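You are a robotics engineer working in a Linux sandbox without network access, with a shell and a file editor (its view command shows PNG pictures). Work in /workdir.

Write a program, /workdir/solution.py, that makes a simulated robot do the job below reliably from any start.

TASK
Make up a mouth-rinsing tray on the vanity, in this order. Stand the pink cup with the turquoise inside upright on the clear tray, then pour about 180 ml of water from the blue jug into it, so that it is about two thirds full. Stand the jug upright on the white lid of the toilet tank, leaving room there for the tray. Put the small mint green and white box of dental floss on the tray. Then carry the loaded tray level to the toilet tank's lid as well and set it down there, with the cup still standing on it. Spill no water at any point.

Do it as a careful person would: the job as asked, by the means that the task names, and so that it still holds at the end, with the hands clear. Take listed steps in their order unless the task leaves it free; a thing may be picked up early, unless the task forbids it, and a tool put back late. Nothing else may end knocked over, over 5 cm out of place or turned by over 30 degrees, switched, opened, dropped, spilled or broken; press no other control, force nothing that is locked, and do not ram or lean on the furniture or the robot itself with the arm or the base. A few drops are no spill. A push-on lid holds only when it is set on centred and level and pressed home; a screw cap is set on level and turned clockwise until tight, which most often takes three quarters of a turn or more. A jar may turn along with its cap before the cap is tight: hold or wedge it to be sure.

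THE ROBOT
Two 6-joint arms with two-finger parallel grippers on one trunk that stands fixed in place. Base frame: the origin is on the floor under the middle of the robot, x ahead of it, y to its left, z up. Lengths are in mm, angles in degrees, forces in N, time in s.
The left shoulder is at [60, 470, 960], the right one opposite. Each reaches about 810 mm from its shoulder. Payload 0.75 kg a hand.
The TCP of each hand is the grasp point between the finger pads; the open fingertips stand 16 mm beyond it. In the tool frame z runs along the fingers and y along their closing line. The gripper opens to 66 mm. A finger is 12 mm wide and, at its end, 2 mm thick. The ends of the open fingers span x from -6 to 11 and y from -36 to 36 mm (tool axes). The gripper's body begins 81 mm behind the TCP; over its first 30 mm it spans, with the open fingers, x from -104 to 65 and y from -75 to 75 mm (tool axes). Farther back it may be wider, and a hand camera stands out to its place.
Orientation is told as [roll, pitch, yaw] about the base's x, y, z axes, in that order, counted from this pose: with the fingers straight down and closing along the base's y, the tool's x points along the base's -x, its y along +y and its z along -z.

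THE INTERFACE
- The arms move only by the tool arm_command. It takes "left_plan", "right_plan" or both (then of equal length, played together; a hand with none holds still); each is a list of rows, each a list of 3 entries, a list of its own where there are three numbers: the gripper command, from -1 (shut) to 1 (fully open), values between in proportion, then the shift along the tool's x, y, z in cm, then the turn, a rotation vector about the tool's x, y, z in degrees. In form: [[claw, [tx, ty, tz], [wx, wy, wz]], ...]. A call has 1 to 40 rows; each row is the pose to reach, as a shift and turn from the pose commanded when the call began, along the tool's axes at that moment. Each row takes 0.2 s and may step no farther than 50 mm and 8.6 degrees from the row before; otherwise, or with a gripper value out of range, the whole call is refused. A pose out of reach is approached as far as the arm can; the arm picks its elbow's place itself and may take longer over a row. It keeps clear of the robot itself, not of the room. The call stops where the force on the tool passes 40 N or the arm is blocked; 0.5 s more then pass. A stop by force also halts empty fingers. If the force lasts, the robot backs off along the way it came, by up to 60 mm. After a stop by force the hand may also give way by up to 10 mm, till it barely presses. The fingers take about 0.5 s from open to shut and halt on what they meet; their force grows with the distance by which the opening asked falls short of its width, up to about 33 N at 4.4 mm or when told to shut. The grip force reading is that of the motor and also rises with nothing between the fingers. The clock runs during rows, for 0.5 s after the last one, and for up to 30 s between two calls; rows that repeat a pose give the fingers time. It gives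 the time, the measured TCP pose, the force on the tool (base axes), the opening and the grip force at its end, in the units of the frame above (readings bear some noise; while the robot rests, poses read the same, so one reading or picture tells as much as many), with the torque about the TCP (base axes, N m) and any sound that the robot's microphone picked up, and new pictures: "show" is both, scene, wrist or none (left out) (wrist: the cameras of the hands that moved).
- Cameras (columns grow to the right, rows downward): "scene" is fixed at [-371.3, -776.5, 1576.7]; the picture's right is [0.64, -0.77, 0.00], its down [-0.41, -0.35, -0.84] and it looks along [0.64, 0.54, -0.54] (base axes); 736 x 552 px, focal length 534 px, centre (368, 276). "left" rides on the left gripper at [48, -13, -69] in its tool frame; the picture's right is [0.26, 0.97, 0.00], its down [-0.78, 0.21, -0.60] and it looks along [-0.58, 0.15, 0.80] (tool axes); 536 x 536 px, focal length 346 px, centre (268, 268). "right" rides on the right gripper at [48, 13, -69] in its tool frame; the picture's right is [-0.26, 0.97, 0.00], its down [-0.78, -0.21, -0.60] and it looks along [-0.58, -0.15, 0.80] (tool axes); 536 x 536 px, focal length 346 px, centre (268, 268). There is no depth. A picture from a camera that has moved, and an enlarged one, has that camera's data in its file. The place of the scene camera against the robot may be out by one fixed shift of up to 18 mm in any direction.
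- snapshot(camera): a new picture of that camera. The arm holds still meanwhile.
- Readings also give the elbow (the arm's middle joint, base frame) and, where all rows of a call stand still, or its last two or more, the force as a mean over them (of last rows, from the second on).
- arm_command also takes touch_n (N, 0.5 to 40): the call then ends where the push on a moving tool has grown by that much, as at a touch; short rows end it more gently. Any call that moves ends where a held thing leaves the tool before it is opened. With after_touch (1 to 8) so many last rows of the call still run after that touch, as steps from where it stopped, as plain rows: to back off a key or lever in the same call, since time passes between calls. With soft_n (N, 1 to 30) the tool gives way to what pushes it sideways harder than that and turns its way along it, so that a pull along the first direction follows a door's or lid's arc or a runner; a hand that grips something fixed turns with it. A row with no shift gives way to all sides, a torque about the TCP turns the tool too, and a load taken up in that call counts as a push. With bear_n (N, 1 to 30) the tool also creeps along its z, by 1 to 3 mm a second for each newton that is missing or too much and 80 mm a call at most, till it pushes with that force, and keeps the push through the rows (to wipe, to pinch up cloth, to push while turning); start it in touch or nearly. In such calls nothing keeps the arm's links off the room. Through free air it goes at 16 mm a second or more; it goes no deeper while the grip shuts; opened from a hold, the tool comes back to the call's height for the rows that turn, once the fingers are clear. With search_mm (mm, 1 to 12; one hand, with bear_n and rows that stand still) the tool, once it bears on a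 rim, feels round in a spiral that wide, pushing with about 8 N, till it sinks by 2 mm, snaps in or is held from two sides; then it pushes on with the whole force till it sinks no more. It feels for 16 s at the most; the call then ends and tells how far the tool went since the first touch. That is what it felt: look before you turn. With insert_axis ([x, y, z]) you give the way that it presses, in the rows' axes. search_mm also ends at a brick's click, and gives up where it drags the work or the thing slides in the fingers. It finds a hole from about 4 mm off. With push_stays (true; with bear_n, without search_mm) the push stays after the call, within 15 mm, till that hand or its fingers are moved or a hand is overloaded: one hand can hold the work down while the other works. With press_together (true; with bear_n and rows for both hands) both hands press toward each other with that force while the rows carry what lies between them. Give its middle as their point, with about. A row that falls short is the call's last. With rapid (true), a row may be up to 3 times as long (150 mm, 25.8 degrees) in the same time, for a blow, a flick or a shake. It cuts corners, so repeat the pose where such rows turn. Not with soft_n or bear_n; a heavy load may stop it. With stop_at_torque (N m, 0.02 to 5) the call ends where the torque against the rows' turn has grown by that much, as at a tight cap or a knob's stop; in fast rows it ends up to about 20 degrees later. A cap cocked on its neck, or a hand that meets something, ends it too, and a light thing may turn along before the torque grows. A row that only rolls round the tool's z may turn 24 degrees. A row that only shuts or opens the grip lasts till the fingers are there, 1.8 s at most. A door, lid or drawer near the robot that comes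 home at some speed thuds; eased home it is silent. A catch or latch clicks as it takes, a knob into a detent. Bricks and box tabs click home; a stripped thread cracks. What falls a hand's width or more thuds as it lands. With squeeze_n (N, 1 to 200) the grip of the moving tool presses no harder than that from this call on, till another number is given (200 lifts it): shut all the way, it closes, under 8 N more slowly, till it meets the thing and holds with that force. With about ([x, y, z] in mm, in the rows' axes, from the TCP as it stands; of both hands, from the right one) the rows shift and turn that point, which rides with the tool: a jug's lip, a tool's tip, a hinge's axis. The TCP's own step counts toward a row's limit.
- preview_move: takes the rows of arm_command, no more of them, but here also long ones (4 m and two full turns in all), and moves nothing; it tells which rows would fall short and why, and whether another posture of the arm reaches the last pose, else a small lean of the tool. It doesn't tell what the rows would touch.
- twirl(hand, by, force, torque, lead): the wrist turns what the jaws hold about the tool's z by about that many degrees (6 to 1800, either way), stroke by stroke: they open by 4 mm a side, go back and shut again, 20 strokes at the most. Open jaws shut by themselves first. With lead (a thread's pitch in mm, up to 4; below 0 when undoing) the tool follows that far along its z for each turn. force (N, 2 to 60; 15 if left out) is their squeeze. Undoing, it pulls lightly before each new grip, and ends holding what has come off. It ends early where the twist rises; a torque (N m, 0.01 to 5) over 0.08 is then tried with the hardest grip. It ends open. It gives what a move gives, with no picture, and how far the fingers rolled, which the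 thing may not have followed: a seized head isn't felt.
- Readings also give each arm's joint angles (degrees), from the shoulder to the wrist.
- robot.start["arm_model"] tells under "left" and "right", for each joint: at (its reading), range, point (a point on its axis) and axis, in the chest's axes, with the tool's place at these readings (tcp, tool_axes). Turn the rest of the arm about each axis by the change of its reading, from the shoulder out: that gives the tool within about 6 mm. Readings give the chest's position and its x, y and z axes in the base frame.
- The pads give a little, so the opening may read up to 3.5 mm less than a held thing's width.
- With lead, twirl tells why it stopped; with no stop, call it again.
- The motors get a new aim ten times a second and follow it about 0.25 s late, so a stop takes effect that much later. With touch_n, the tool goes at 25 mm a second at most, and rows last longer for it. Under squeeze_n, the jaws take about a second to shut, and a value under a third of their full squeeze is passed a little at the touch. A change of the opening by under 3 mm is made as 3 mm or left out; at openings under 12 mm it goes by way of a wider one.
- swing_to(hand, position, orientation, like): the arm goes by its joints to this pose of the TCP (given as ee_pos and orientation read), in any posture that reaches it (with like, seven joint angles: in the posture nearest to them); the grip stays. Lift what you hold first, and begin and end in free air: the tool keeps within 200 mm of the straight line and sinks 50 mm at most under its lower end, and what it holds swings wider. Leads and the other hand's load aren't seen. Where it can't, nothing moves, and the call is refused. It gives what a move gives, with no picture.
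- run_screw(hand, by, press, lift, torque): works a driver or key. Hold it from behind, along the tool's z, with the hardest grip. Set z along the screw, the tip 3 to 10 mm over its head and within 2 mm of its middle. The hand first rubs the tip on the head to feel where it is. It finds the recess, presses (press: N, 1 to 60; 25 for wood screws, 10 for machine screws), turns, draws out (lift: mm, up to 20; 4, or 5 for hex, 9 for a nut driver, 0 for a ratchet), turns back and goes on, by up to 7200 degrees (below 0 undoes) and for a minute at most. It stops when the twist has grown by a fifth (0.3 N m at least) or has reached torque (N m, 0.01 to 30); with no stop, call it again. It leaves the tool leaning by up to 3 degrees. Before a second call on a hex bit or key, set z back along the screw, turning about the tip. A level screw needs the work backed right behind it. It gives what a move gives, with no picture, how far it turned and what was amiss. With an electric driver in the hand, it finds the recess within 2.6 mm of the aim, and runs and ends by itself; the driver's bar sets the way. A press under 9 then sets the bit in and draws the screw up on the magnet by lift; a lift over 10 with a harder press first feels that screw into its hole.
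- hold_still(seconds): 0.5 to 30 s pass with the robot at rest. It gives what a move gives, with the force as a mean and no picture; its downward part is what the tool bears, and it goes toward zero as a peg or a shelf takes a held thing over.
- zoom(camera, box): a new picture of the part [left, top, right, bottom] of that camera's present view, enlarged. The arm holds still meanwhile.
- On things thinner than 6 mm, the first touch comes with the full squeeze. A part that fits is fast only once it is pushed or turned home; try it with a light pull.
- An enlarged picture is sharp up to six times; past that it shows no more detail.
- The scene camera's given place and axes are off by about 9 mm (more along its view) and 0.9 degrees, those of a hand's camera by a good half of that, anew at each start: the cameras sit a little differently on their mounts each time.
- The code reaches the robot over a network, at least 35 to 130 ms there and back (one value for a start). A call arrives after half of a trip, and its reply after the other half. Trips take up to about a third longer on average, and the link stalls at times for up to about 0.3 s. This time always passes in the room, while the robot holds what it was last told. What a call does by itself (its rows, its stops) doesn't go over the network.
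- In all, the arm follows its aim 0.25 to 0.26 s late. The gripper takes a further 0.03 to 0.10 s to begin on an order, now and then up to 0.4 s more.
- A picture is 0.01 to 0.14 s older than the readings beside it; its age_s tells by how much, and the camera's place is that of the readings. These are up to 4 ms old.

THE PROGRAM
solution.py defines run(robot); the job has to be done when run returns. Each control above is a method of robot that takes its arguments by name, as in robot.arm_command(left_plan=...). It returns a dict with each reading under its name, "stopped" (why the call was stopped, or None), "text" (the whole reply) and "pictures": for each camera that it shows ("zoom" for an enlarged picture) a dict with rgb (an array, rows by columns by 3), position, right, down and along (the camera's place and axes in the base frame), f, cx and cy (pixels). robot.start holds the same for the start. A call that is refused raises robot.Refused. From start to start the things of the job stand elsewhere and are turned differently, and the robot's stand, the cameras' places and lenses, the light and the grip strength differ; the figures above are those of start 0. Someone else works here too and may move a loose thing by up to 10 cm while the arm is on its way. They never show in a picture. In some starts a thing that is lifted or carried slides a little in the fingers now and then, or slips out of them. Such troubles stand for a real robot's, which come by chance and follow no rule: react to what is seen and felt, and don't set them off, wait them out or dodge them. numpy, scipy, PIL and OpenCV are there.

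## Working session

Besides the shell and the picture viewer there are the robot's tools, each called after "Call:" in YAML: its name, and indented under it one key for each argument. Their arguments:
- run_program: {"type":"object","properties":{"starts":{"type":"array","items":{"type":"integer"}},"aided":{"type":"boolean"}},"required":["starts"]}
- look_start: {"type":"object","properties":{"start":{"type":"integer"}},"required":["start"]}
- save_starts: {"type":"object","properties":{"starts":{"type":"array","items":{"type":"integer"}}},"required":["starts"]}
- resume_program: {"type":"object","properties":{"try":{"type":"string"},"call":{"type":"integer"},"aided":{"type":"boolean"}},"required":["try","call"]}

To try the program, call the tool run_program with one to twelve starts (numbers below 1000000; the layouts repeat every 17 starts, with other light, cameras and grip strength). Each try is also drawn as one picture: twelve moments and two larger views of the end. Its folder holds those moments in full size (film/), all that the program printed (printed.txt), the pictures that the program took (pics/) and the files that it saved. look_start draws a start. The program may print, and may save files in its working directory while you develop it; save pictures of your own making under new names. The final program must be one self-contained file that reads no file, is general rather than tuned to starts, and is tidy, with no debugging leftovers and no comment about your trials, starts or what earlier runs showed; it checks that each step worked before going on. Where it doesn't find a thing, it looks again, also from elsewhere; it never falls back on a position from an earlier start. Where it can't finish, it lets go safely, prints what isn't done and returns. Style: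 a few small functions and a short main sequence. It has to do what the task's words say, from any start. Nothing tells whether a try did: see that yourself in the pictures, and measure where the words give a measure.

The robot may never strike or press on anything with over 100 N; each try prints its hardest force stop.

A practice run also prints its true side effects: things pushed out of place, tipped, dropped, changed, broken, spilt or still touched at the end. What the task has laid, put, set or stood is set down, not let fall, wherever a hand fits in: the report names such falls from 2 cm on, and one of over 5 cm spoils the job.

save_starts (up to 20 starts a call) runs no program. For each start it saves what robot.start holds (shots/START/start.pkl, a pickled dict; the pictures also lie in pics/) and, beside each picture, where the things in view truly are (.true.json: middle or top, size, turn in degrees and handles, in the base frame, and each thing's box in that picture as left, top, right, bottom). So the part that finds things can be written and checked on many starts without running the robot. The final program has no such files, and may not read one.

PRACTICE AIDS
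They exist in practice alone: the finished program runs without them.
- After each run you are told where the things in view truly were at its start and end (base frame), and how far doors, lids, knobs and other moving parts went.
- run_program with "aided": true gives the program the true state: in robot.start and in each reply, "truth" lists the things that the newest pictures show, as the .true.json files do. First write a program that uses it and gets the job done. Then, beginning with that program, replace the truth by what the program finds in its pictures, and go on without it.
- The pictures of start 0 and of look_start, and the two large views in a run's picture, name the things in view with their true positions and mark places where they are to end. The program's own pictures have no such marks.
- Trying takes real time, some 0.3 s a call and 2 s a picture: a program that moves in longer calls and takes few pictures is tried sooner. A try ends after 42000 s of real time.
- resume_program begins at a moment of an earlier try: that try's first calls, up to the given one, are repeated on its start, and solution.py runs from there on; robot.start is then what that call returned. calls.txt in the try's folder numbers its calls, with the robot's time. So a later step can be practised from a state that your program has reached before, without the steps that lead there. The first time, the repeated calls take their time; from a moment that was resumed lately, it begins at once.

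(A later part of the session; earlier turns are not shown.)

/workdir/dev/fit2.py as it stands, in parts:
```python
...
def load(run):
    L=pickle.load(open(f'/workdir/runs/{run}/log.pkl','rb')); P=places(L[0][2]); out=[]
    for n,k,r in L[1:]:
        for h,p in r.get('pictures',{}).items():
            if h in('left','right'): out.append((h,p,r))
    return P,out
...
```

View /workdir/pics/m.png

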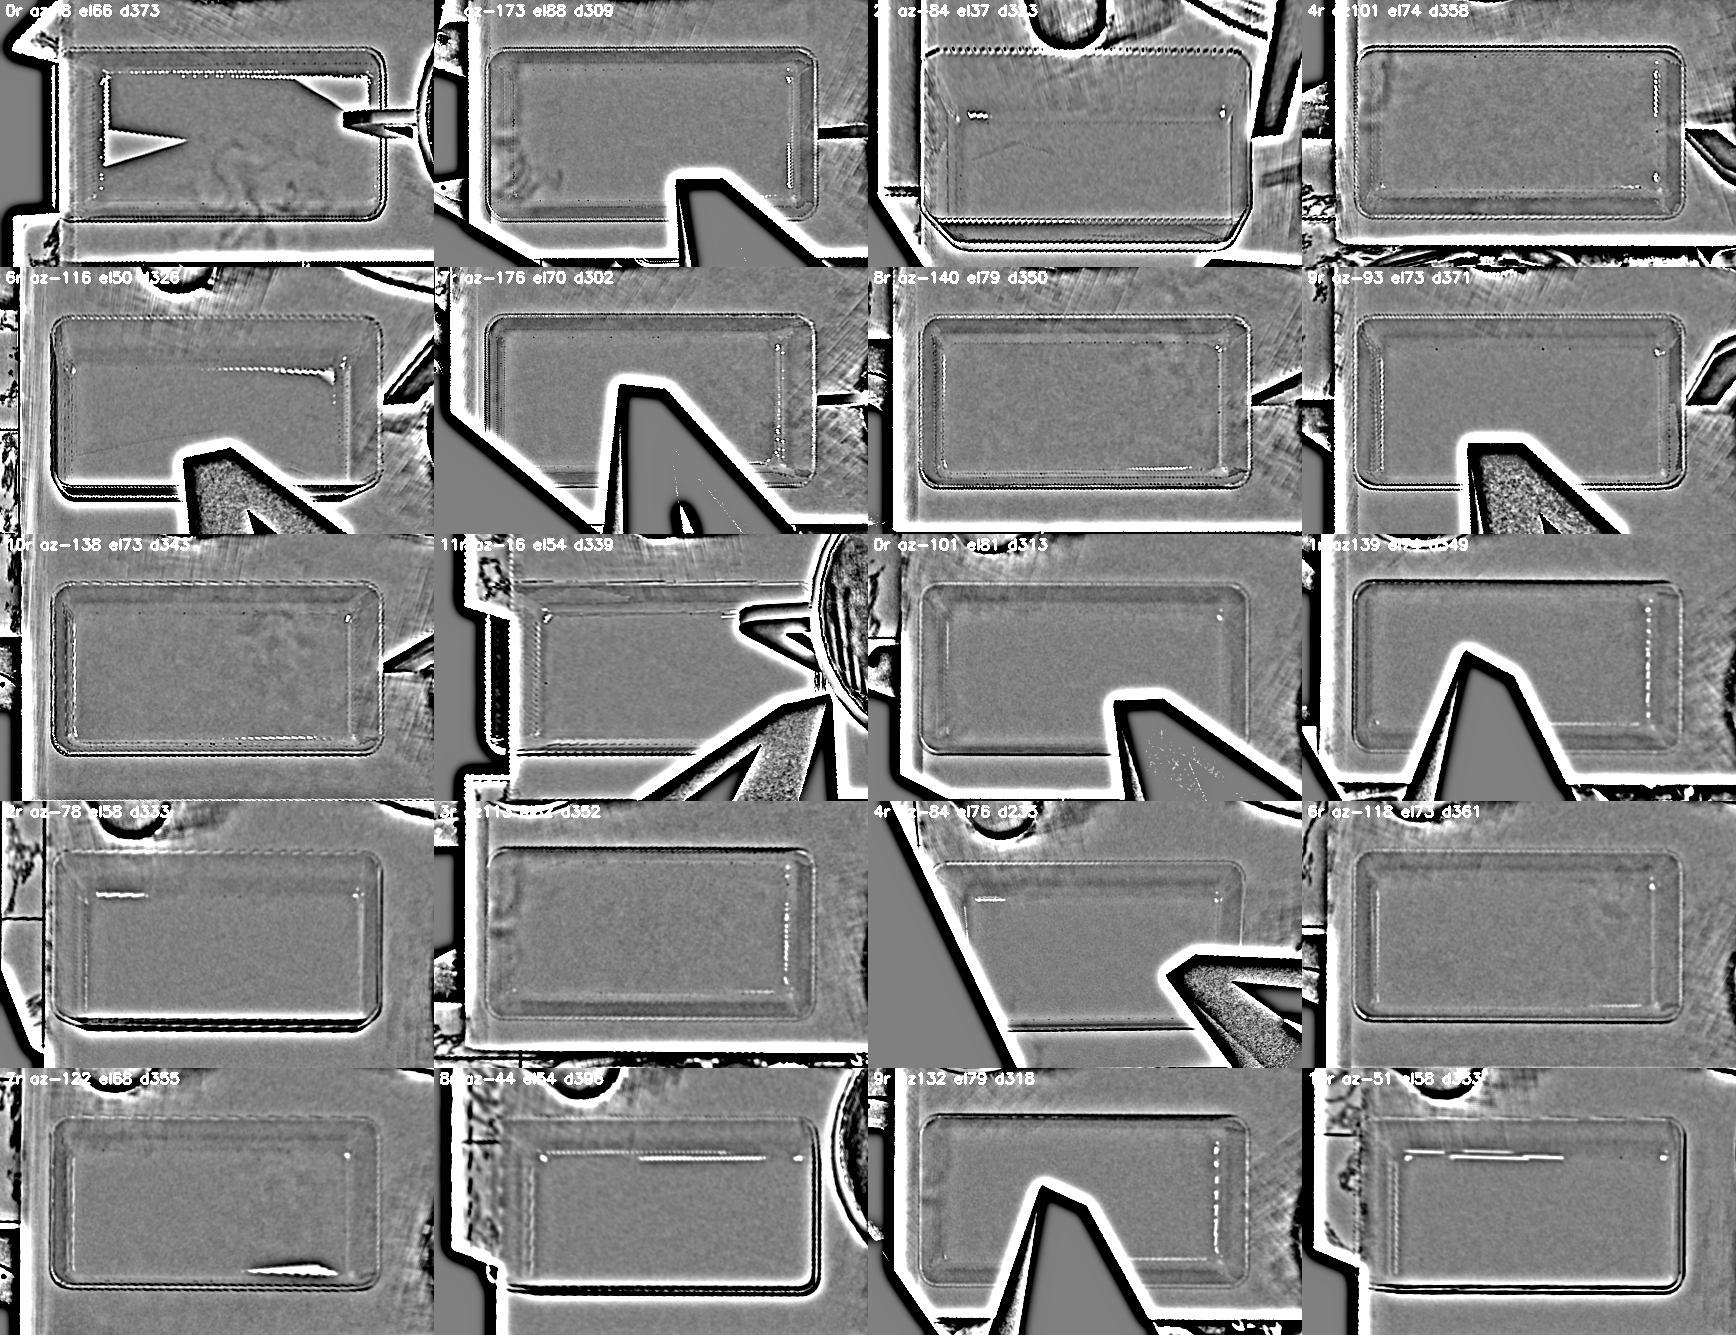

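```bash
mkdir -p /workdir/src; cd /workdir; cat > src/a_geometry.py <<'E'
"""Make up a mouth-rinsing tray: cup on the tray, water in the cup, jug and tray to the toilet tank.

Lengths are in mm, angles in degrees, poses are 4 x 4 matrices. The arms are first calibrated
from their own pictures; from then on every pose is a true pose in the room.
"""
import itertools

import cv2
import numpy as np
from scipy.ndimage import gaussian_filter1d, map_coordinates
from scipy.optimize import brentq, least_squares
from scipy.spatial.transform import Rotation

X, Y, Z = np.eye(3)


class Trouble(Exception):
    """A step cannot be finished."""


# ---------------------------------------------------------------- geometry

def unit(v):
    return np.asarray(v, float) / np.linalg.norm(v)


def turn(vector):
    return cv2.Rodrigues(np.radians(np.asarray(vector, float)))[0]


def turn_vector(rotation):
    return np.degrees(Rotation.from_matrix(rotation).as_rotvec())


def frame(place=(0, 0, 0), rotation=np.eye(3)):
    pose = np.eye(4)
    pose[:3, :3], pose[:3, 3] = rotation, place
    return pose


def inverse(pose):
    return frame(-pose[:3, 3] @ pose[:3, :3], pose[:3, :3].T)


def apply(pose, points):
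    return np.asarray(points, float) @ pose[:3, :3].T + pose[:3, 3]


def shifted(pose, by):
    return frame(by) @ pose


def raised(pose, by):
    return shifted(pose, by * Z)


def heading(angle):
    return np.array([np.cos(np.radians(angle)), np.sin(np.radians(angle)), 0.0])


def bearing(v):
    return np.degrees(np.arctan2(v[1], v[0]))


def wrapped(angle, period=360):
    return (angle + period / 2) % period - period / 2


def axes(z, x):
    """The rotation with this z axis and its x axis as near to x as can be."""
    z = unit(z)
    x = unit(x - z * (x @ z))
    return np.c_[x, np.cross(z, x), z]


def tilt(pose):
    return np.degrees(np.arccos(np.clip(pose[2, 2], -1, 1)))


def apart(a, b):
    """Horizontal distance between two poses."""
    return np.linalg.norm(a[:2, 3] - b[:2, 3])


def line(a, b, step, swing):
    """Poses after a up to b, no more than step (mm) and swing (degrees) from each other."""
    shift, twist = b[:3, 3] - a[:3, 3], turn_vector(b[:3, :3] @ a[:3, :3].T)
    count = int(max(np.linalg.norm(shift) / step, np.linalg.norm(twist) / swing)) + 1
    return [frame(a[:3, 3] + t * shift, turn(t * twist) @ a[:3, :3]) for t in np.arange(1, count + 1) / count]
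E
cat > src/b_arm.py <<'E'
# ---------------------------------------------------------------- the arms

JOINT_RANGE = np.array([[-175, 175], [-104, 70], [20, 178], [-175, 175], [8, 126], [-175, 175]])
FRICTION = np.array([0.1, 0.6, 0.15, 0.1, 0.15, 0.2])   # how far each joint trails its command
FLANGE = np.array([[0, 0, 1.0], [0, 1, 0], [-1, 0, 0]])
DOWN = np.diag([-1.0, 1, -1])
# Expected size of an arm's errors: joint zeros, place and lean of its foot, place and turn of its camera.
ERROR_SIZE = np.array([1, 1, 1, 2.5, 2.5, 3, 6, 6, 8, 0.4, 0.4, 6, 6, 6, 0.5, 0.5, 0.5])
OPEN = 66.0


class Arm:
    """One arm: its kinematics with their calibrated errors, and its motions."""

    def __init__(self, robot, side):
        self.robot, self.side, self.reading = robot, side, robot.start
        self.sign = 1 if side == "right" else -1
        self.shoulder = np.array([60.0, -470 * self.sign, 960])
        along = unit([-0.5767, -0.1528 * self.sign, 0.8025])
        self.mount = frame([48, 13 * self.sign, -69], axes(along, np.array([-0.256 * self.sign, 0.9667, 0])))
        self.errors = np.zeros(len(ERROR_SIZE))
        self.aim = self.read_pose()         # the pose last commanded
        self.goal = self.joints()           # the joint angles last asked for
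        self.sag, self.way = np.zeros(6), np.zeros(6)
        self.opening = OPEN

    def forward(self, q):
        s = self.sign
        upper = turn(s * q[0] * Z) @ turn(q[1] * Y)
        fore = upper @ turn((q[2] - 90) * Y)
        hand = fore @ turn(s * q[3] * X) @ turn(q[4] * Y) @ turn(s * q[5] * X)
        return frame(self.shoulder + upper @ [60, 0, 300] + 300 * fore[:, 0] + 200 * hand[:, 0], hand @ FLANGE)

    def backward(self, pose):
        """Joint angles for a pose; out of reach, the elbow comes out stretched beyond its range."""
        wrist = pose[:3, 3] - 200 * pose[:3, 2] - self.shoulder
        upper, crook = np.hypot(60, 300), np.arctan2(60, 300)
        span = np.clip(np.linalg.norm(wrist), 10, upper + 299.9)
        lift = np.arctan2(np.hypot(*wrist[:2]), wrist[2]) - crook
        lift -= np.arccos((upper ** 2 + span ** 2 - 300 ** 2) / (2 * upper * span))
        elbow = np.pi + crook - np.arccos((upper ** 2 + 300 ** 2 - span ** 2) / (600 * upper))
        fore = turn(bearing(wrist) * Z) @ turn((np.degrees(lift + elbow) - 90) * Y)
        m = fore.T @ pose[:3, :3] @ FLANGE.T
        q = np.degrees([np.arctan2(wrist[1], wrist[0]), lift, elbow, np.arctan2(m[1, 0], -m[2, 0]),
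                        np.arccos(np.clip(m[0, 0], -1, 1)), np.arctan2(m[0, 1], m[0, 2])])
        return q * [self.sign, 1, 1, self.sign, 1, self.sign]

    def foot(self, errors):
        return frame(self.shoulder + errors[6:9], turn([*errors[9:11], 0])) @ frame(-self.shoulder)

    def lens(self, errors=None):
        """The camera in the tool's frame."""
        errors = self.errors if errors is None else errors
        return frame(self.mount[:3, 3] + errors[11:14], turn(errors[14:]) @ self.mount[:3, :3])

    def pose_at(self, q, errors=None):
        errors = self.errors if errors is None else errors
        return self.foot(errors) @ self.forward(q + errors[:6])

    def joints_for(self, pose):
        return self.backward(inverse(self.foot(self.errors)) @ pose) - self.errors[:6]

    def leeway(self, pose):
        """By how many degrees the most strained joint is within its range at this pose."""
        q = self.joints_for(pose)
        return min((q - JOINT_RANGE[:, 0]).min(), (JOINT_RANGE[:, 1] - q).min())

    def read_pose(self):
        rotation = Rotation.from_euler("xyz", self.reading[self.side + "_orientation"], degrees=True)
        return frame(self.reading[self.side + "_ee_pos"], rotation.as_matrix() @ DOWN)

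    def joints(self):
        return self.backward(self.read_pose())

    def pose(self):
        return self.pose_at(self.joints())

    def goal_pose(self):
        return self.pose_at(self.goal)

    def width(self):
        return self.reading[self.side + "_width"]

    def send(self, aims, **options):
        """Play commanded poses as rows, in as many calls as it takes."""
        for first in range(0, len(aims), 40):
            steps = [inverse(self.aim) @ aim for aim in aims[first:first + 40]]
            rows = [[2 * self.opening / OPEN - 1, (s[:3, 3] / 10).tolist(), turn_vector(s[:3, :3]).tolist()]
                    for s in steps]
            self.reading = self.robot.arm_command(**{self.side + "_plan": rows}, **options)
            self.aim = self.aim @ steps[-1]
            if self.reading["stopped"] or "out of reach" in self.reading["text"]:
                self.aim, self.goal = self.read_pose(), self.joints()
                raise Trouble(f"the {self.side} arm was stopped: {self.reading['stopped'] or 'out of reach'}")

    def follow(self, path):
        """Go through a list of joint angles, with sag and friction made up for."""
        aims = [self.aim]
        for q in path:
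            self.way = np.clip(self.way + 2 * (q - self.goal), -1, 1)
            self.goal = q
            aims += line(aims[-1], self.forward(q + self.sag + FRICTION * self.way), 48, 8.4)
        self.send(aims[1:])

    def move(self, *poses, step=25, swing=5):
        """Go along straight lines through the poses, starting and ending gently."""
        corners = [self.goal_pose(), *poses]
        fine = [p for a, b in zip(corners, corners[1:]) for p in line(a, b, step / 8, swing / 8)]
        if min(map(self.leeway, fine)) < 0:
            raise Trouble(f"the {self.side} arm cannot reach its way")
        self.follow([self.joints_for(fine[i]) for i in eased(len(fine))])

    def settle(self, within=1.5):
        """Take out what the soft joints have left of the way to the goal."""
        for _ in range(5):
            miss = self.goal - self.joints()
            if np.linalg.norm(self.goal_pose()[:3, 3] - self.pose()[:3, 3]) < within and abs(miss).max() < 0.6:
                break
            self.way = np.where(abs(miss) > 0.12, np.sign(miss), self.way)
            self.sag = np.clip(self.sag + 0.7 * miss, -4, 4)
            self.follow([self.goal])

    def grip(self, opening, squeeze=200):
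        """Set the fingers and return the width that they came to."""
        self.opening = opening
        self.send([self.aim] * 5, squeeze_n=squeeze)
        return self.width()

    def look(self):
        picture = self.robot.snapshot(camera=self.side)["pictures"][self.side]
        return View(picture, self.pose() @ self.lens(), self.joints())


def eased(count):
    """Indices into count fine steps, up to eight at a time, with a slow start and end."""
    done, pace, indices = 0, 0, []
    while done < count:
        pace = int(min(pace + 2, 8, max(1, 1.5 * np.sqrt(count - done)), count - done))
        done += pace
        indices.append(done - 1)
    return indices
E
cat > src/c_sight.py <<'E'
# ---------------------------------------------------------------- the things

VANITY_TOP = 780.0          # the room's frame is tied to the top of the vanity
AROUND = np.array([heading(a) for a in np.arange(0, 360, 5.0)])


def ring(radius, height):
    return radius * AROUND + height * Z


class Vessel:
    """A round, tapering vessel with a rim. Its frame has its origin under the middle of its foot."""

    def __init__(self, name, foot, top, rim, height, bevel, hues, inside):
        self.name, self.foot, self.top, self.rim, self.height, self.hues = name, foot, top, rim, height, hues
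        self.inside = inside            # inner radius at the bottom and at the top, and the bottom's height
        self.parts = [np.vstack([ring(foot - bevel, 0), ring(foot, bevel), ring(top, height - 4)]),
                      np.vstack([ring(rim, height - 3), ring(rim, height)])]
        self.flare = np.degrees(np.arctan2(top - foot, height - 4))


CUP = Vessel("cup", 26.8, 37.3, 38.3, 90, 0.1, [(175, 203), (325, 360)], (25.0, 35.8, 3))
JUG = Vessel("jug", 44.7, 55.6, 59.3, 125, 2.3, [(197, 228)], (42.5, 53.5, 3))


# ---------------------------------------------------------------- seeing

class View:
    """A picture with its camera's pose and the joint angles that it was taken at."""

    def __init__(self, picture, camera, joints=None):
        self.camera, self.joints, self.focal = camera, joints, picture["f"]
        self.centre = np.array([picture["cx"], picture["cy"]]) - 0.5
        rgb = picture["rgb"].astype(np.float32)
        pale = rgb[(np.ptp(rgb, axis=2) < 0.2 * rgb.max(2)) & (rgb.max(2) > 110)]
        white = np.median(pale, axis=0) if len(pale) > 2000 else np.ones(3, np.float32)
        self.rgb = rgb * (white.mean() / white)
        self.hsv = cv2.cvtColor(cv2.GaussianBlur(self.rgb, (0, 0), 0.7), cv2.COLOR_RGB2HSV)
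        self.dark = (self.hsv[..., 2] < 60) & (self.hsv[..., 2] * self.hsv[..., 1] < 16)

    def project(self, points):
        local = apply(inverse(self.camera), points)
        return self.centre + self.focal * local[..., :2] / np.maximum(local[..., 2:], 1)

    def coloured(self, hues):
        hue, saturation, value = np.moveaxis(self.hsv, 2, 0)
        return np.any([(hue >= a) & (hue <= b) for a, b in hues], axis=0) & (saturation > 0.27) & (value > 30)

    def evidence(self, hues):
        """Per pixel: 1 where it has one of the hues, -1 where it has not, 0 where it is too dark to tell."""
        return np.where(self.coloured(hues), 1.0, np.where(self.dark, 0.0, -1.0))


def sample(image, pixels, outside=0.0, order=1):
    return map_coordinates(image, [pixels[..., 1], pixels[..., 0]], order=order, cval=outside, output=float)


def outline(view, parts):
    """Points on the silhouette of a union of convex parts, and their outward normals in the picture."""
    hulls, found = [], []
    for corners in parts:
        pixels = view.project(corners)
        order = cv2.convexHull(pixels.astype(np.float32), returnPoints=False)[:, 0]
        order = np.r_[order, order[0]]
        sides = np.diff(pixels[order], axis=0)
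        lengths = np.linalg.norm(sides, axis=1) + 1e-9
        hulls.append((corners[order], pixels[order[:-1]], sides[:, ::-1] * [1, -1] / lengths[:, None], lengths))
    for corners, _, normals, lengths in hulls:
        ends = np.r_[0, np.cumsum(lengths)]
        marks = np.linspace(0, ends[-1], int(np.clip(ends[-1] / 4, 24, 300)), endpoint=False)
        points = np.stack([np.interp(marks, ends, c) for c in corners.T], axis=1)
        pixels, free = view.project(points), np.ones(len(marks), bool)
        for other, starts, others_normals, _ in hulls:
            if other is not corners:
                free &= ((pixels[:, None] - starts) * others_normals).sum(2).max(1) > 1
        found.append((points[free], normals[np.searchsorted(ends, marks, "right") - 1][free]))
    return np.vstack([f[0] for f in found]), np.vstack([f[1] for f in found])


def edges(view, paint, pixels, normals, reach):
    """Where the paint ends along each normal. Returns the offsets, which were found, which could be seen."""
    offsets = np.arange(-reach - 2, reach + 2.1, 0.5)
    probes = pixels[:, None] + normals[:, None] * offsets[:, None]
    fall = -2 * gaussian_filter1d(sample(paint, probes), 1.6, axis=1, order=1)
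    rows, best = np.arange(len(pixels)), np.clip(fall.argmax(1), 1, len(offsets) - 2)
    before, peak, after = (fall[rows, best + k] for k in (-1, 0, 1))
    at = offsets[best] + 0.25 * (before - after) / np.minimum(before - 2 * peak + after, -1e-6)
    hidden = sample(view.dark, probes, outside=1, order=0) > 0
    seen = ~(hidden & (abs(offsets) <= 2)).any(1)
    found = seen & (peak > 5) & (abs(at) < reach) & ~(hidden & (abs(offsets - at[:, None]) <= 2.5)).any(1)
    return at, found, seen


def fit_outline(view, paint, parts, pose, slack, reaches=(14, 10, 6, 4, 3, 3)):
    """Fit a pose to a silhouette. slack: how far it may shift and turn along its own axes.

    Returns the pose, the information matrix of those six freedoms and the share of the outline that fits.
    """
    start, prior, moved = pose, np.diag(1 / np.square(slack)), np.zeros(6)
    for reach in reaches:
        points, normals = outline(view, [apply(pose, part) for part in parts])
        pixels = view.project(points)
        at, found, seen = edges(view, paint, pixels, normals, reach)
        local = apply(inverse(pose), points)
        nudges = [frame(0.01 * d[:3], turn(0.01 * d[3:])) for d in np.eye(6)]
        slopes = np.stack([((view.project(apply(pose @ n, local)) - pixels) * normals).sum(1) for n in nudges], 1) * 100
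        step = np.zeros(6)
        for _ in range(6):
            weights = found / (1 + ((at - slopes @ step) / (reach / 5)) ** 2) / (reach / 3) ** 2
            information = slopes.T @ (slopes * weights[:, None]) + prior
            step = np.linalg.solve(information, slopes.T @ (weights * at) - prior @ moved)
        moved += step
        pose = start @ frame(moved[:3], turn(moved[3:]))
    fitting = found & (abs(at - slopes @ step) < 1)
    return pose, information, fitting.sum() / max(seen.sum(), 0.35 * len(seen), 20)


def vessel_paint(view, vessel):
    red, green, blue = np.moveaxis(view.rgb, 2, 0)
    return np.maximum(blue - red, 0) if vessel is JUG else abs(green - red)


def best_place(view, evidence, parts, places):
    """The one of the places where the shape has its colour just inside its silhouette and not outside."""
    best, best_score = None, 0.15
    middle = np.mean(parts[0], axis=0)
    for cell in np.unique(places // 100, axis=0):
        near = places[(places // 100 == cell).all(1)]
        near = near[sample(evidence, view.project(near + middle), order=0) > -0.5]
        if len(near) == 0 or apply(inverse(view.camera), near.mean(0) + middle)[2] < 90:
            continue
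        points, normals = outline(view, [part + near.mean(0) for part in parts])
        pixels = view.project(points[::3] + (near - near.mean(0))[:, None])
        inner, outer = (sample(evidence, pixels + k * normals[::3], order=0) for k in (-5, 5))
        scores = np.minimum(inner, -outer).mean(1) + 0.2 * inner.mean(1)
        if scores.max() > best_score:
            best, best_score = near[scores.argmax()], scores.max()
    return best


def sight_vessel(view, vessel, guess=None, slack=(20, 20, 15, 6, 6, 0.01)):
    """A vessel's pose and its information matrix, or None. With no guess it is sought all over the vanity."""
    if guess is None:
        places = np.array([[x, y, VANITY_TOP] for x in range(150, 720, 5) for y in range(-220, 520, 5)])
        place = best_place(view, view.evidence(vessel.hues), vessel.parts, places)
        if place is None:
            return None
        guess = frame(place)
    pose, information, share = fit_outline(view, vessel_paint(view, vessel), vessel.parts, guess, slack)
    return (pose, information) if share > 0.6 else None


# ---------------------------------------------------------------- calibration

FINGER_CORNERS = np.array([[6.0, -33, 16], [6.0, 33, 16]])      # of the open fingers, in the tool's frame


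def finger_corners(arm, views):
    """The pixels of the two fingers' corners, from what stays dark in all views."""
    dark = (np.max([v.rgb.max(2) for v in views], axis=0) < 110).astype(np.uint8)
    labels = cv2.connectedComponents(dark)[1]
    ways = [(0.3, -0.95), (-0.68, -0.73)] if arm.side == "right" else [(0.68, -0.73), (-0.3, -0.95)]
    corners = []
    for border, way in zip((labels[240:400, 0], labels[240:400, -1]), ways):
        rows, columns = np.nonzero(labels == np.bincount(border[border > 0], minlength=1).argmax())
        pixels = np.c_[columns, rows]
        corners.append(pixels[(pixels @ way).argmax()])
    return np.array(corners, float)


def calibrate(arms, views):
    """Fit the arms' errors to their views of the standing cup and jug. Returns the typical misfit."""
    sightings = []
    for (k, arm), (j, vessel) in itertools.product(enumerate(arms), enumerate((CUP, JUG))):
        for view in views[arm.side]:
            if found := sight_vessel(view, vessel):
                spread = np.linalg.inv(found[1])[:5, :5] + np.diag([0.3, 0.3, 0.3, 0.1, 0.1]) ** 2
                sightings.append((k, j, view.joints, inverse(view.camera) @ found[0], found[0][:2, 3],
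                                  np.linalg.cholesky(np.linalg.inv(spread)).T))
    if any(sum(s[:2] == key for s in sightings) < 2 for key in itertools.product((0, 1), (0, 1))):
        return np.inf
    corners = [finger_corners(arm, views[arm.side]) for arm in arms]
    lens = views["left"][0]

    def misfits(values):
        places, errors = values[:4].reshape(2, 2), values[4:].reshape(2, -1)
        rows = []
        for k, j, joints, seen, _, weight in sightings:
            back = inverse(arms[k].pose_at(joints, errors[k]) @ arms[k].lens(errors[k]) @ seen)
            rows.append(weight @ np.r_[apply(back, [*places[j], VANITY_TOP]), np.degrees([-back[1, 2], back[0, 2]])])
        for arm, error, pixels in zip(arms, errors, corners):
            local = apply(inverse(arm.lens(error)), FINGER_CORNERS)
            rows += [(lens.centre + lens.focal * local[:, :2] / local[:, 2:] - pixels).ravel() / 1.5, error / ERROR_SIZE]
        return np.concatenate(rows)

    places = [np.median([s[4] for s in sightings if s[1] == j], axis=0) for j in (0, 1)]
    values = np.concatenate(places + [arm.errors for arm in arms])
    for loss in ("soft_l1", "cauchy"):
        values = least_squares(misfits, values, loss=loss, f_scale=2.5, max_nfev=30).x
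    for arm, errors in zip(arms, values[4:].reshape(2, -1)):
        arm.errors = errors
        for view in views[arm.side]:
            view.camera = arm.pose_at(view.joints) @ arm.lens()
    return np.percentile(np.linalg.norm(misfits(values)[:5 * len(sightings)].reshape(-1, 5), axis=1), 85)
E
cat > build.sh <<'E'
#!/bin/bash
cd /workdir; python3 - <<'P'
import glob
open('lib.py','w').write('\n\n'.join(open(f).read().rstrip('\n')+'\n' for f in sorted(glob.glob('src/*.py'))))
P
E
chmod +x build.sh; ./build.sh; cat > dev/off.py <<'E'
import sys,pickle,time,types; sys.path.insert(0,'/workdir')
import lib; from lib import *
np.set_printoptions(linewidth=200,suppress=True,precision=2)
def log(run): return pickle.load(open(f'/workdir/runs/{run}/log.pkl','rb'))
def mkarms(L):
    rb=types.SimpleNamespace(start=L[0][2]); return [Arm(rb,'left'),Arm(rb,'right')]
def mkview(arm,r):
    arm.reading=r; return View(r['pictures'][arm.side],arm.pose()@arm.lens(),arm.joints())
def truth(r): return {t['name']:t for t in r['truth'] if 'centre' in t or t['name']=='toilet tank lid'}
E
cat > dev/t_cal.py <<'E'
from off import *
for run in ('004_start1','004_start4'):
    L=log(run); arms=mkarms(L)
    V={a.side:[mkview(a,r) for n,k,r in L[1:] if a.side in r.get('pictures',{})] for a in arms}
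    t=time.time(); print(calibrate(arms,V),time.time()-t)
    for a in arms:
        c=finger_corners(a,V[a.side]); v=V[a.side][0]; Ln=a.lens()
        loc=apply(inverse(Ln),FINGER_CORNERS); print(a.side,a.errors,'corner res',(v.centre+v.focal*loc[:,:2]/loc[:,2:]-c).ravel())
        for ves in(CUP,JUG):
            S=[sight_vessel(v,ves) for v in V[a.side]]; P=np.array([np.r_[s[0][:3,3],tilt(s[0])] for s in S if s]); print('  ',ves.name,len(P),len(S),np.median(P,0),P.std(0))
    pickle.dump([a.errors for a in arms],open(f'/tmp/{run}_err.pkl','wb'))
E
cd dev; python3 t_cal.py
```

```text
2.0712263293887476 21.129306316375732
left [ 0.44  0.18  0.09 -1.56  0.33  1.13 -2.32  0.69  0.02  0.07 -0.06  2.6   6.19 -4.36  0.46  0.22  0.11] corner res [ 0.37  8.18 -3.56  3.41]
   cup 22 22 [308.97 101.21 780.49   0.3 ] [0.48 0.64 0.75 0.31]
   jug 20 22 [516.64 -18.39 779.54   0.28] [0.65 0.49 0.47 0.35]
right [-0.64 -0.2  -0.16  2.5   1.73 -2.75  2.32 -0.69  1.08 -0.04  0.35 -5.02  3.78  2.47  0.29 -0.07 -0.4 ] corner res [ 4.01  6.87 -1.43 10.21]
   cup 22 22 [309.26 100.88 780.59   0.3 ] [0.32 0.51 0.65 0.23]
   jug 22 22 [516.43 -18.04 779.85   0.32] [0.38 0.59 0.54 0.21]
3.1857057427636826 23.095099210739136
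left [ 0.53 -0.13  0.07  0.14 -3.25  1.68 -3.    0.86  0.67 -0.02  0.21  5.51 -1.02 -4.64 -0.06 -0.15  0.13] corner res [ 2.17  6.08 -2.93  5.7 ]
   cup 22 22 [272.38 134.54 780.46   0.38] [0.77 0.77 0.51 0.62]
   jug 21 22 [520.82   1.25 779.41   0.39] [0.88 1.19 1.09 0.26]
right [-0.92 -0.45  0.18  0.93  1.13 -4.83  3.   -0.86  1.42 -0.28  0.33 -5.34 -7.81 11.89 -0.51  0.14 -0.3 ] corner res [ 3.65  6.47 -1.6   8.87]
   cup 22 22 [272.33 134.41 780.43   0.48] [0.61 1.24 1.47 0.34]
   jug 22 22 [520.14   1.89 779.98   0.24] [0.5  0.31 0.6  0.24]
```

```bash
cd /workdir/dev; cat > t_corner.py <<'E'
from off import *
D=[]
for run in ('004_start1','004_start4'):
    L=log(run); arms=mkarms(L); E=pickle.load(open(f'/tmp/{run}_err.pkl','rb'))
    for a,e in zip(arms,E):
        a.errors=e; V=[mkview(a,r) for n,k,r in L[1:] if a.side in r.get('pictures',{})]
        D.append((a.lens(),finger_corners(a,V),V[0]))
def f(z):
    o=[]
    for k,(Ln,c,v) in enumerate(D):
        P=np.array([[z[0],-z[1],z[2]],[z[0],z[1],z[2]]])@turn(z[3+k]*Z).T
        loc=apply(inverse(Ln),P); o.append((v.centre+v.focal*loc[:,:2]/loc[:,2:]-c).ravel())
    return np.concatenate(o)
s=least_squares(f,[6,33,16,0,0,0,0]); print(s.x,s.fun)
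E
python3 t_corner.py
```

```text
[ 7.48 33.75 17.17  0.8  -0.3  -0.42 -0.03] [-0.45 -0.74 -0.37 -0.75  0.52  1.36 -0.12  1.41  0.61 -0.36  0.64 -0.44 -0.54 -0.22  0.   -0.32]
```

```bash
cd /workdir; df -h . | tail -1; sed -i 's/np.array(\[\[6.0, -33, 16\], \[6.0, 33, 16\]\])  /np.array([[7.5, -33.7, 17.2], [7.5, 33.7, 17.2]])/' src/c_sight.py; cat > src/d_find.py <<'E'
# ---------------------------------------------------------------- finding the tray, the tank and the floss

TRAY_SIZE = np.array([200.0, 105, 28])
TANK_SIZE, TANK_TOP = np.array([460.0, 180]), 720.0
FLOSS_SIZE, FLOSS_LID = np.array([42.0, 18, 48]), 12.0
MINT = [(140, 174)]


def slab(length, width, corner, low, high):
    """Corner points of a box whose upright edges are rounded."""
    flat = corner * AROUND[1::3] + np.sign(AROUND[1::3]) * [length / 2 - corner, width / 2 - corner, 0]
    return np.vstack([flat + low * Z, flat + high * Z])


def from_above(view, image, middle, span, scale):
    """An image laid out on the level plane through middle, scale mm to the cell, x across and y down."""
    steps = np.arange(-span, span + 0.1, scale)
    points = middle + steps[None, :, None] * X + steps[:, None, None] * Y
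    return sample(image, view.project(points)).astype(np.float32)


def side_scores(shade, usable, half_length, half_width, faint):
    """For each middle: how well two thin lines across the rows show, half_width before and after it."""
    slope = abs(cv2.Sobel(cv2.GaussianBlur(shade, (0, 0), 5, sigmaY=0.6), -1, 0, 1, ksize=1)) / 2
    slope = cv2.GaussianBlur(slope, (1, 5), 0, sigmaY=0.9)
    strength = cv2.blur(usable * slope / (slope + faint), (2 * half_length + 1, 1))
    return [np.roll(strength, s * half_width, 0) - 0.6 * np.roll(strength, s * (half_width + 5), 0) for s in (-1, 1)]


def find_rectangle(views, middle, size, span, yaws, scale=1.0, faint=0.004):
    """The level rectangle whose four sides show best as edges, near middle. Returns its pose and a score."""
    span += np.hypot(*size) / 2 + 10 * scale
    layers = []
    for view in views:
        clear = ~cv2.dilate((view.dark | (view.hsv[..., 1] > 0.45)).astype(np.uint8), np.ones((5, 5))).astype(bool)
        shade = from_above(view, np.log(np.maximum(view.rgb.mean(2), 20)), middle, span, scale)
        layers.append((shade, cv2.erode(from_above(view, clear, middle, span, scale), np.ones((5, 5)))))
    count, best = len(layers[0][0]), (-np.inf,)
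    length, width = np.round(np.asarray(size) / 2 / scale).astype(int)
    for yaw in yaws:
        spin, sides = cv2.getRotationMatrix2D((count // 2, count // 2), yaw, 1), 0
        for layer in layers:
            shade, usable = (cv2.warpAffine(image, spin, (count, count)) for image in layer)
            sides += np.array(side_scores(shade, usable, length - 12, width, faint)
                              + [s.T for s in side_scores(shade.T, usable.T, width - 12, length, faint)])
        total = np.sqrt(np.maximum(sides / len(layers), 0) + 0.02).mean(0) ** 2
        row, column = np.unravel_index(total.argmax(), total.shape)
        if total[row, column] > best[0]:
            offset = (np.array([column, row, count // 2]) - count // 2) * scale
            best = total[row, column], frame(middle, turn(yaw * Z)) @ frame(offset)
    return best[1], best[0]


def sight_tray(views, near, span):
    """The pose of the tray's foot, or None."""
    size, middle = TRAY_SIZE[:2] - 2, np.array([*near[:2], VANITY_TOP + TRAY_SIZE[2]])
    rim, _ = find_rectangle(views, middle, size, span, np.arange(-90, 90, 2.0))
    rim, score = find_rectangle(views, rim[:3, 3], size, 0, bearing(rim[:, 0]) + np.arange(-2, 2.1, 0.5))
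    print('tray score', score)
    return raised(rim, -TRAY_SIZE[2]) if score > 0.25 else None


def sight_floss(view, floor=VANITY_TOP):
    """The pose of the standing floss box's foot, or None."""
    lid = [np.vstack([slab(*FLOSS_SIZE[:2], 4, FLOSS_SIZE[2] - FLOSS_LID, FLOSS_SIZE[2] - 2.5),
                      slab(*FLOSS_SIZE[:2] - 4, 3, FLOSS_SIZE[2], FLOSS_SIZE[2])])]
    paint = np.maximum(view.rgb[..., 1] - view.rgb[..., 0], 0)
    count, labels, stats, _ = cv2.connectedComponentsWithStats(view.coloured(MINT).astype(np.uint8))
    for label in sorted(range(1, count), key=lambda k: -stats[k, cv2.CC_STAT_AREA])[:6]:
        points = view.onto(np.argwhere(labels == label)[:, ::-1], floor + FLOSS_SIZE[2] - 4)[:, :2]
        if len(points) < 80 or not 140 < points[:, 0].mean() < 640:
            continue
        spread, ways = np.linalg.eigh(np.cov(points.T))
        if 8 ** 2 < spread[1] < 18 ** 2:
            guess = frame([*points.mean(0), floor], turn(bearing(ways[:, 1]) * Z))
            pose, _, share = fit_outline(view, paint, lid, guess, (8, 8, 0.3, 0.1, 0.1, 20), (8, 6, 4, 3, 3))
            if share > 0.5:
                return pose
    return None


HANDLE = np.array([[r, 0, 117] for r in range(66, 90, 4)] + [[87, 0, z] for z in range(45, 117, 6)], float)


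def handle_bearing(views, jug):
    """Which way the standing jug's handle points."""
    bearings = np.arange(-180, 180, 2.0)
    points = np.array([HANDLE @ turn(b * Z).T for b in bearings]) + jug[:3, 3]
    votes = 0
    for view in views:
        evidence = view.evidence(JUG.hues)
        body = view.project(apply(jug, np.vstack(JUG.parts))).astype(np.int32)
        cv2.fillConvexPoly(evidence, cv2.convexHull(body), 0)
        votes += sample(evidence, view.project(points)).mean(1)
    return bearings[gaussian_filter1d(votes, 1, mode="wrap").argmax()]
E
python3 - <<'E'
p='/workdir/src/c_sight.py'; s=open(p).read()
s=s.replace('''    def coloured(self''','''    def onto(self, pixels, height):
        """Where the pixels' rays meet a level plane."""
        rays = np.c_[(pixels - self.centre) / self.focal, np.ones(len(pixels))] @ self.camera[:3, :3].T
        return self.camera[:3, 3] + rays * (height - self.camera[2, 3]) / rays[:, 2:]

    def coloured(self''')
open(p,'w').write(s)
E
./build.sh; cd dev; cat > t_find.py <<'E'
from off import *
for run in ('004_start1','004_start4'):
    L=log(run); arms=mkarms(L); E=pickle.load(open(f'/tmp/{run}_err.pkl','rb')); T=truth(L[0][2])
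    print({k:(T[k]['centre'],T[k]['yaw']) for k in('rinsing cup','clear tray','dental floss box','bath jug')})
    for a,e in zip(arms,E):
        a.errors=e; V=[mkview(a,r) for n,k,r in L if a.side in r.get('pictures',{})]
        J=sight_vessel(V[1],JUG)[0]; print('handle',handle_bearing(V[1:4],J),[handle_bearing([v],J) for v in V[:8]])
        for v in V[:6]:
            t=time.time(); P=sight_tray([v],[330,30],130); t=time.time()-t; F=sight_floss(v)
            print(a.side,'tray',None if P is None else (P[:2,3],round(bearing(P[:,0]),1)),round(t,1),'floss',None if F is None else (F[:3,3],round(bearing(F[:,0]),1)))
s=pickle.load(open('/workdir/shots/9/start.pkl','rb'))['pictures']['scene']
v=View(s,frame(s['position'],np.c_[s['right'],s['down'],s['along']]))
s2=pickle.load(open('/workdir/shots/0/start.pkl','rb'))['pictures']['scene']
v2=View(s2,frame(s2['position'],np.c_[s2['right'],s2['down'],s2['along']]))
for z in(800,820,835,850): print(z,v.onto(np.array([[399,65.]]),z),v2.onto(np.array([[506,473.]]),z))
E
python3 t_find.py 2>&1 | sed 's/np.float64//g' | paste -s -d' \n'
```

```text
/dev/vda        252G  1.7G   80G   2% /
{'rinsing cup': ([313.0, 99.0, 825.0], -13.0), 'clear tray': ([330.0, -20.0, 794.0], 0.0), 'dental floss box': ([252.0, 318.0, 798.0], 123.0), 'bath jug': ([500.0, -20.0, 843.0], 180.0)} handle -180.0 [(34.0), (178.0), (-180.0), (-178.0), (178.0), (176.0), (172.0), (-178.0)]
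tray score 0.37239692 left tray (array([502.85,  37.63]), (-0.5)) 1.1 floss None
tray score 0.5421749 left tray (array([ 306., -100.]), (0.5)) 1.1 floss None
tray score 0.42009762 left tray (array([500.99, 297.04]), (-2.5)) 1.1 floss None
tray score 0.5359726 left tray (array([306.  , -21.83]), (-0.5)) 1.1 floss None
tray score 0.43415025 left tray (array([ 312.87, -181.05]), (4.0)) 1.1 floss None
tray score 0.35903323 left tray (array([505.42,  38.88]), (-2.0)) 1.1 floss None
handle 178.0 [(-174.0), (178.0), (178.0), (-180.0), (178.0), (178.0), (178.0), (178.0)] tray score 0.3579844
right tray (array([ 389.07, -129.77]), (-12.0)) 0.8 floss None tray score 0.5236309
right tray (array([339., -18.]), (0.0)) 0.8 floss (array([250.51, 317.49, 779.99]), (124.7)) tray score 0.5747766
right tray (array([323., -18.]), (0.0)) 0.8 floss None tray score 0.5179274
right tray (array([325., -18.]), (0.0)) 0.8 floss (array([248.96, 314.82, 780.  ]), (117.0)) tray score 0.4351554
right tray (array([461.33, 200.29]), (-88.0)) 0.8 floss (array([248.43, 317.79, 780.  ]), (118.0)) tray score 0.54064846
right tray (array([322., -17.]), (0.0)) 0.8 floss None {'rinsing cup': ([268.0, 137.0, 825.0], -96.0), 'clear tray': ([330.0, 30.0, 794.0], 0.0), 'dental floss box': ([312.0, 218.0, 798.0], -98.0), 'bath jug': ([518.0, 27.0, 843.0], 86.0)}
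handle 84.0 [(90.0), (82.0), (86.0), (84.0), (84.0), (90.0), (90.0), (88.0)] tray score 0.50698304
left tray (array([340.,  27.]), (0.0)) 0.8 floss None tray score 0.51394814
left tray (array([ 367.87, -146.43]), (88.0)) 0.8 floss (array([315.86, 216.16, 779.99]), (81.1)) tray score 0.39179167
left tray (array([ 403.13, -150.56]), (-88.5)) 0.9 floss None tray score 0.502418
left tray (array([333.,  28.]), (-0.5)) 0.8 floss None tray score 0.47184688
left tray (array([ 301.74, -122.37]), (90.0)) 0.8 floss None tray score 0.4918719
left tray (array([348.  ,  27.63]), (-1.0)) 0.8 floss None handle 86.0 [(-30.0), (86.0), (88.0), (86.0), (88.0), (88.0), (88.0), (86.0)]
tray score 0.3820498 right tray (array([ 592.44, -137.91]), (1.5)) 0.8 floss None
tray score 0.5063047 right tray (array([330.,  25.]), (-0.5)) 0.8 floss None
tray score 0.56075025 right tray (array([318.,  28.]), (0.0)) 0.9 floss (array([317.76, 213.47, 779.99]), (83.5))
tray score 0.49220654 right tray (array([308.28, 130.83]), (0.0)) 0.9 floss None
tray score 0.57050574 right tray (array([349.01,  28.65]), (-1.0)) 0.8 floss None
tray score 0.38636318 right tray (array([430.84, 169.4 ]), (-90.5)) 0.9 floss (array([316.06, 220.35, 780.01]), (85.7))
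800 [[ 148.25 -660.33  800.  ]] [[ 229.78 -579.93  800.  ]] 820 [[ 151.31 -638.58  820.  ]] [[ 214.3  -584.99  820.  ]]
835 [[ 153.61 -622.27  835.  ]] [[ 202.7  -588.79  835.  ]] 850 [[ 155.9  -605.97  850.  ]] [[ 191.09 -592.59  850.  ]]
```

```bash
cd /workdir/dev; cat > t_prof.py <<'E'
from off import *
img=np.full((1000,1600,3),255,np.uint8)
for ri,(run,c0) in enumerate((('004_start1',(325.5,-18)),('004_start4',(333.5,27.5)))):
    L=log(run); arms=mkarms(L); E=pickle.load(open(f'/tmp/{run}_err.pkl','rb')); n=0
    for a,e in zip(arms,E):
        a.errors=e; V=[mkview(a,r) for n_,k,r in L if a.side in r.get('pictures',{})]
        for v in V:
            d=v.camera[:3,3]-[*c0,808]; el=np.degrees(np.arcsin(d[2]/np.linalg.norm(d)))
            if el<62: continue
            col=[int(x) for x in cv2.applyColorMap(np.uint8([[n*37%255]]),cv2.COLORMAP_HSV)[0,0]*.8]; n+=1
            for si,(nn,hl,hw) in enumerate(((X,40,100),(-X,40,100),(Y,85,52.5),(-Y,85,52.5))):
                t=np.arange(-14,14.1,.25); s=np.linspace(-hl,hl,100)
                P=np.array([*c0,808])+nn*(hw+t[:,None,None])+np.cross(Z,nn)*s[None,:,None]
                g=sample(np.log(v.rgb.mean(2).clip(5)),v.project(P))
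                ok=(g>4.5).all(0)
                if ok.mean()<.6: continue
                pr=np.median(g[:,ok]-g[-20:,ok].mean(0),1)
                pts=np.c_[si*400+200+t*13,ri*500+200-pr*1500].astype(np.int32); cv2.polylines(img,[pts],False,col,1,cv2.LINE_AA)
                cv2.line(img,(si*400+200,0),(si*400+200,1000),(0,0,0),1)
cv2.imwrite('/workdir/pics/m.png',img)
E
python3 t_prof.py
```

```text
(no output)
```

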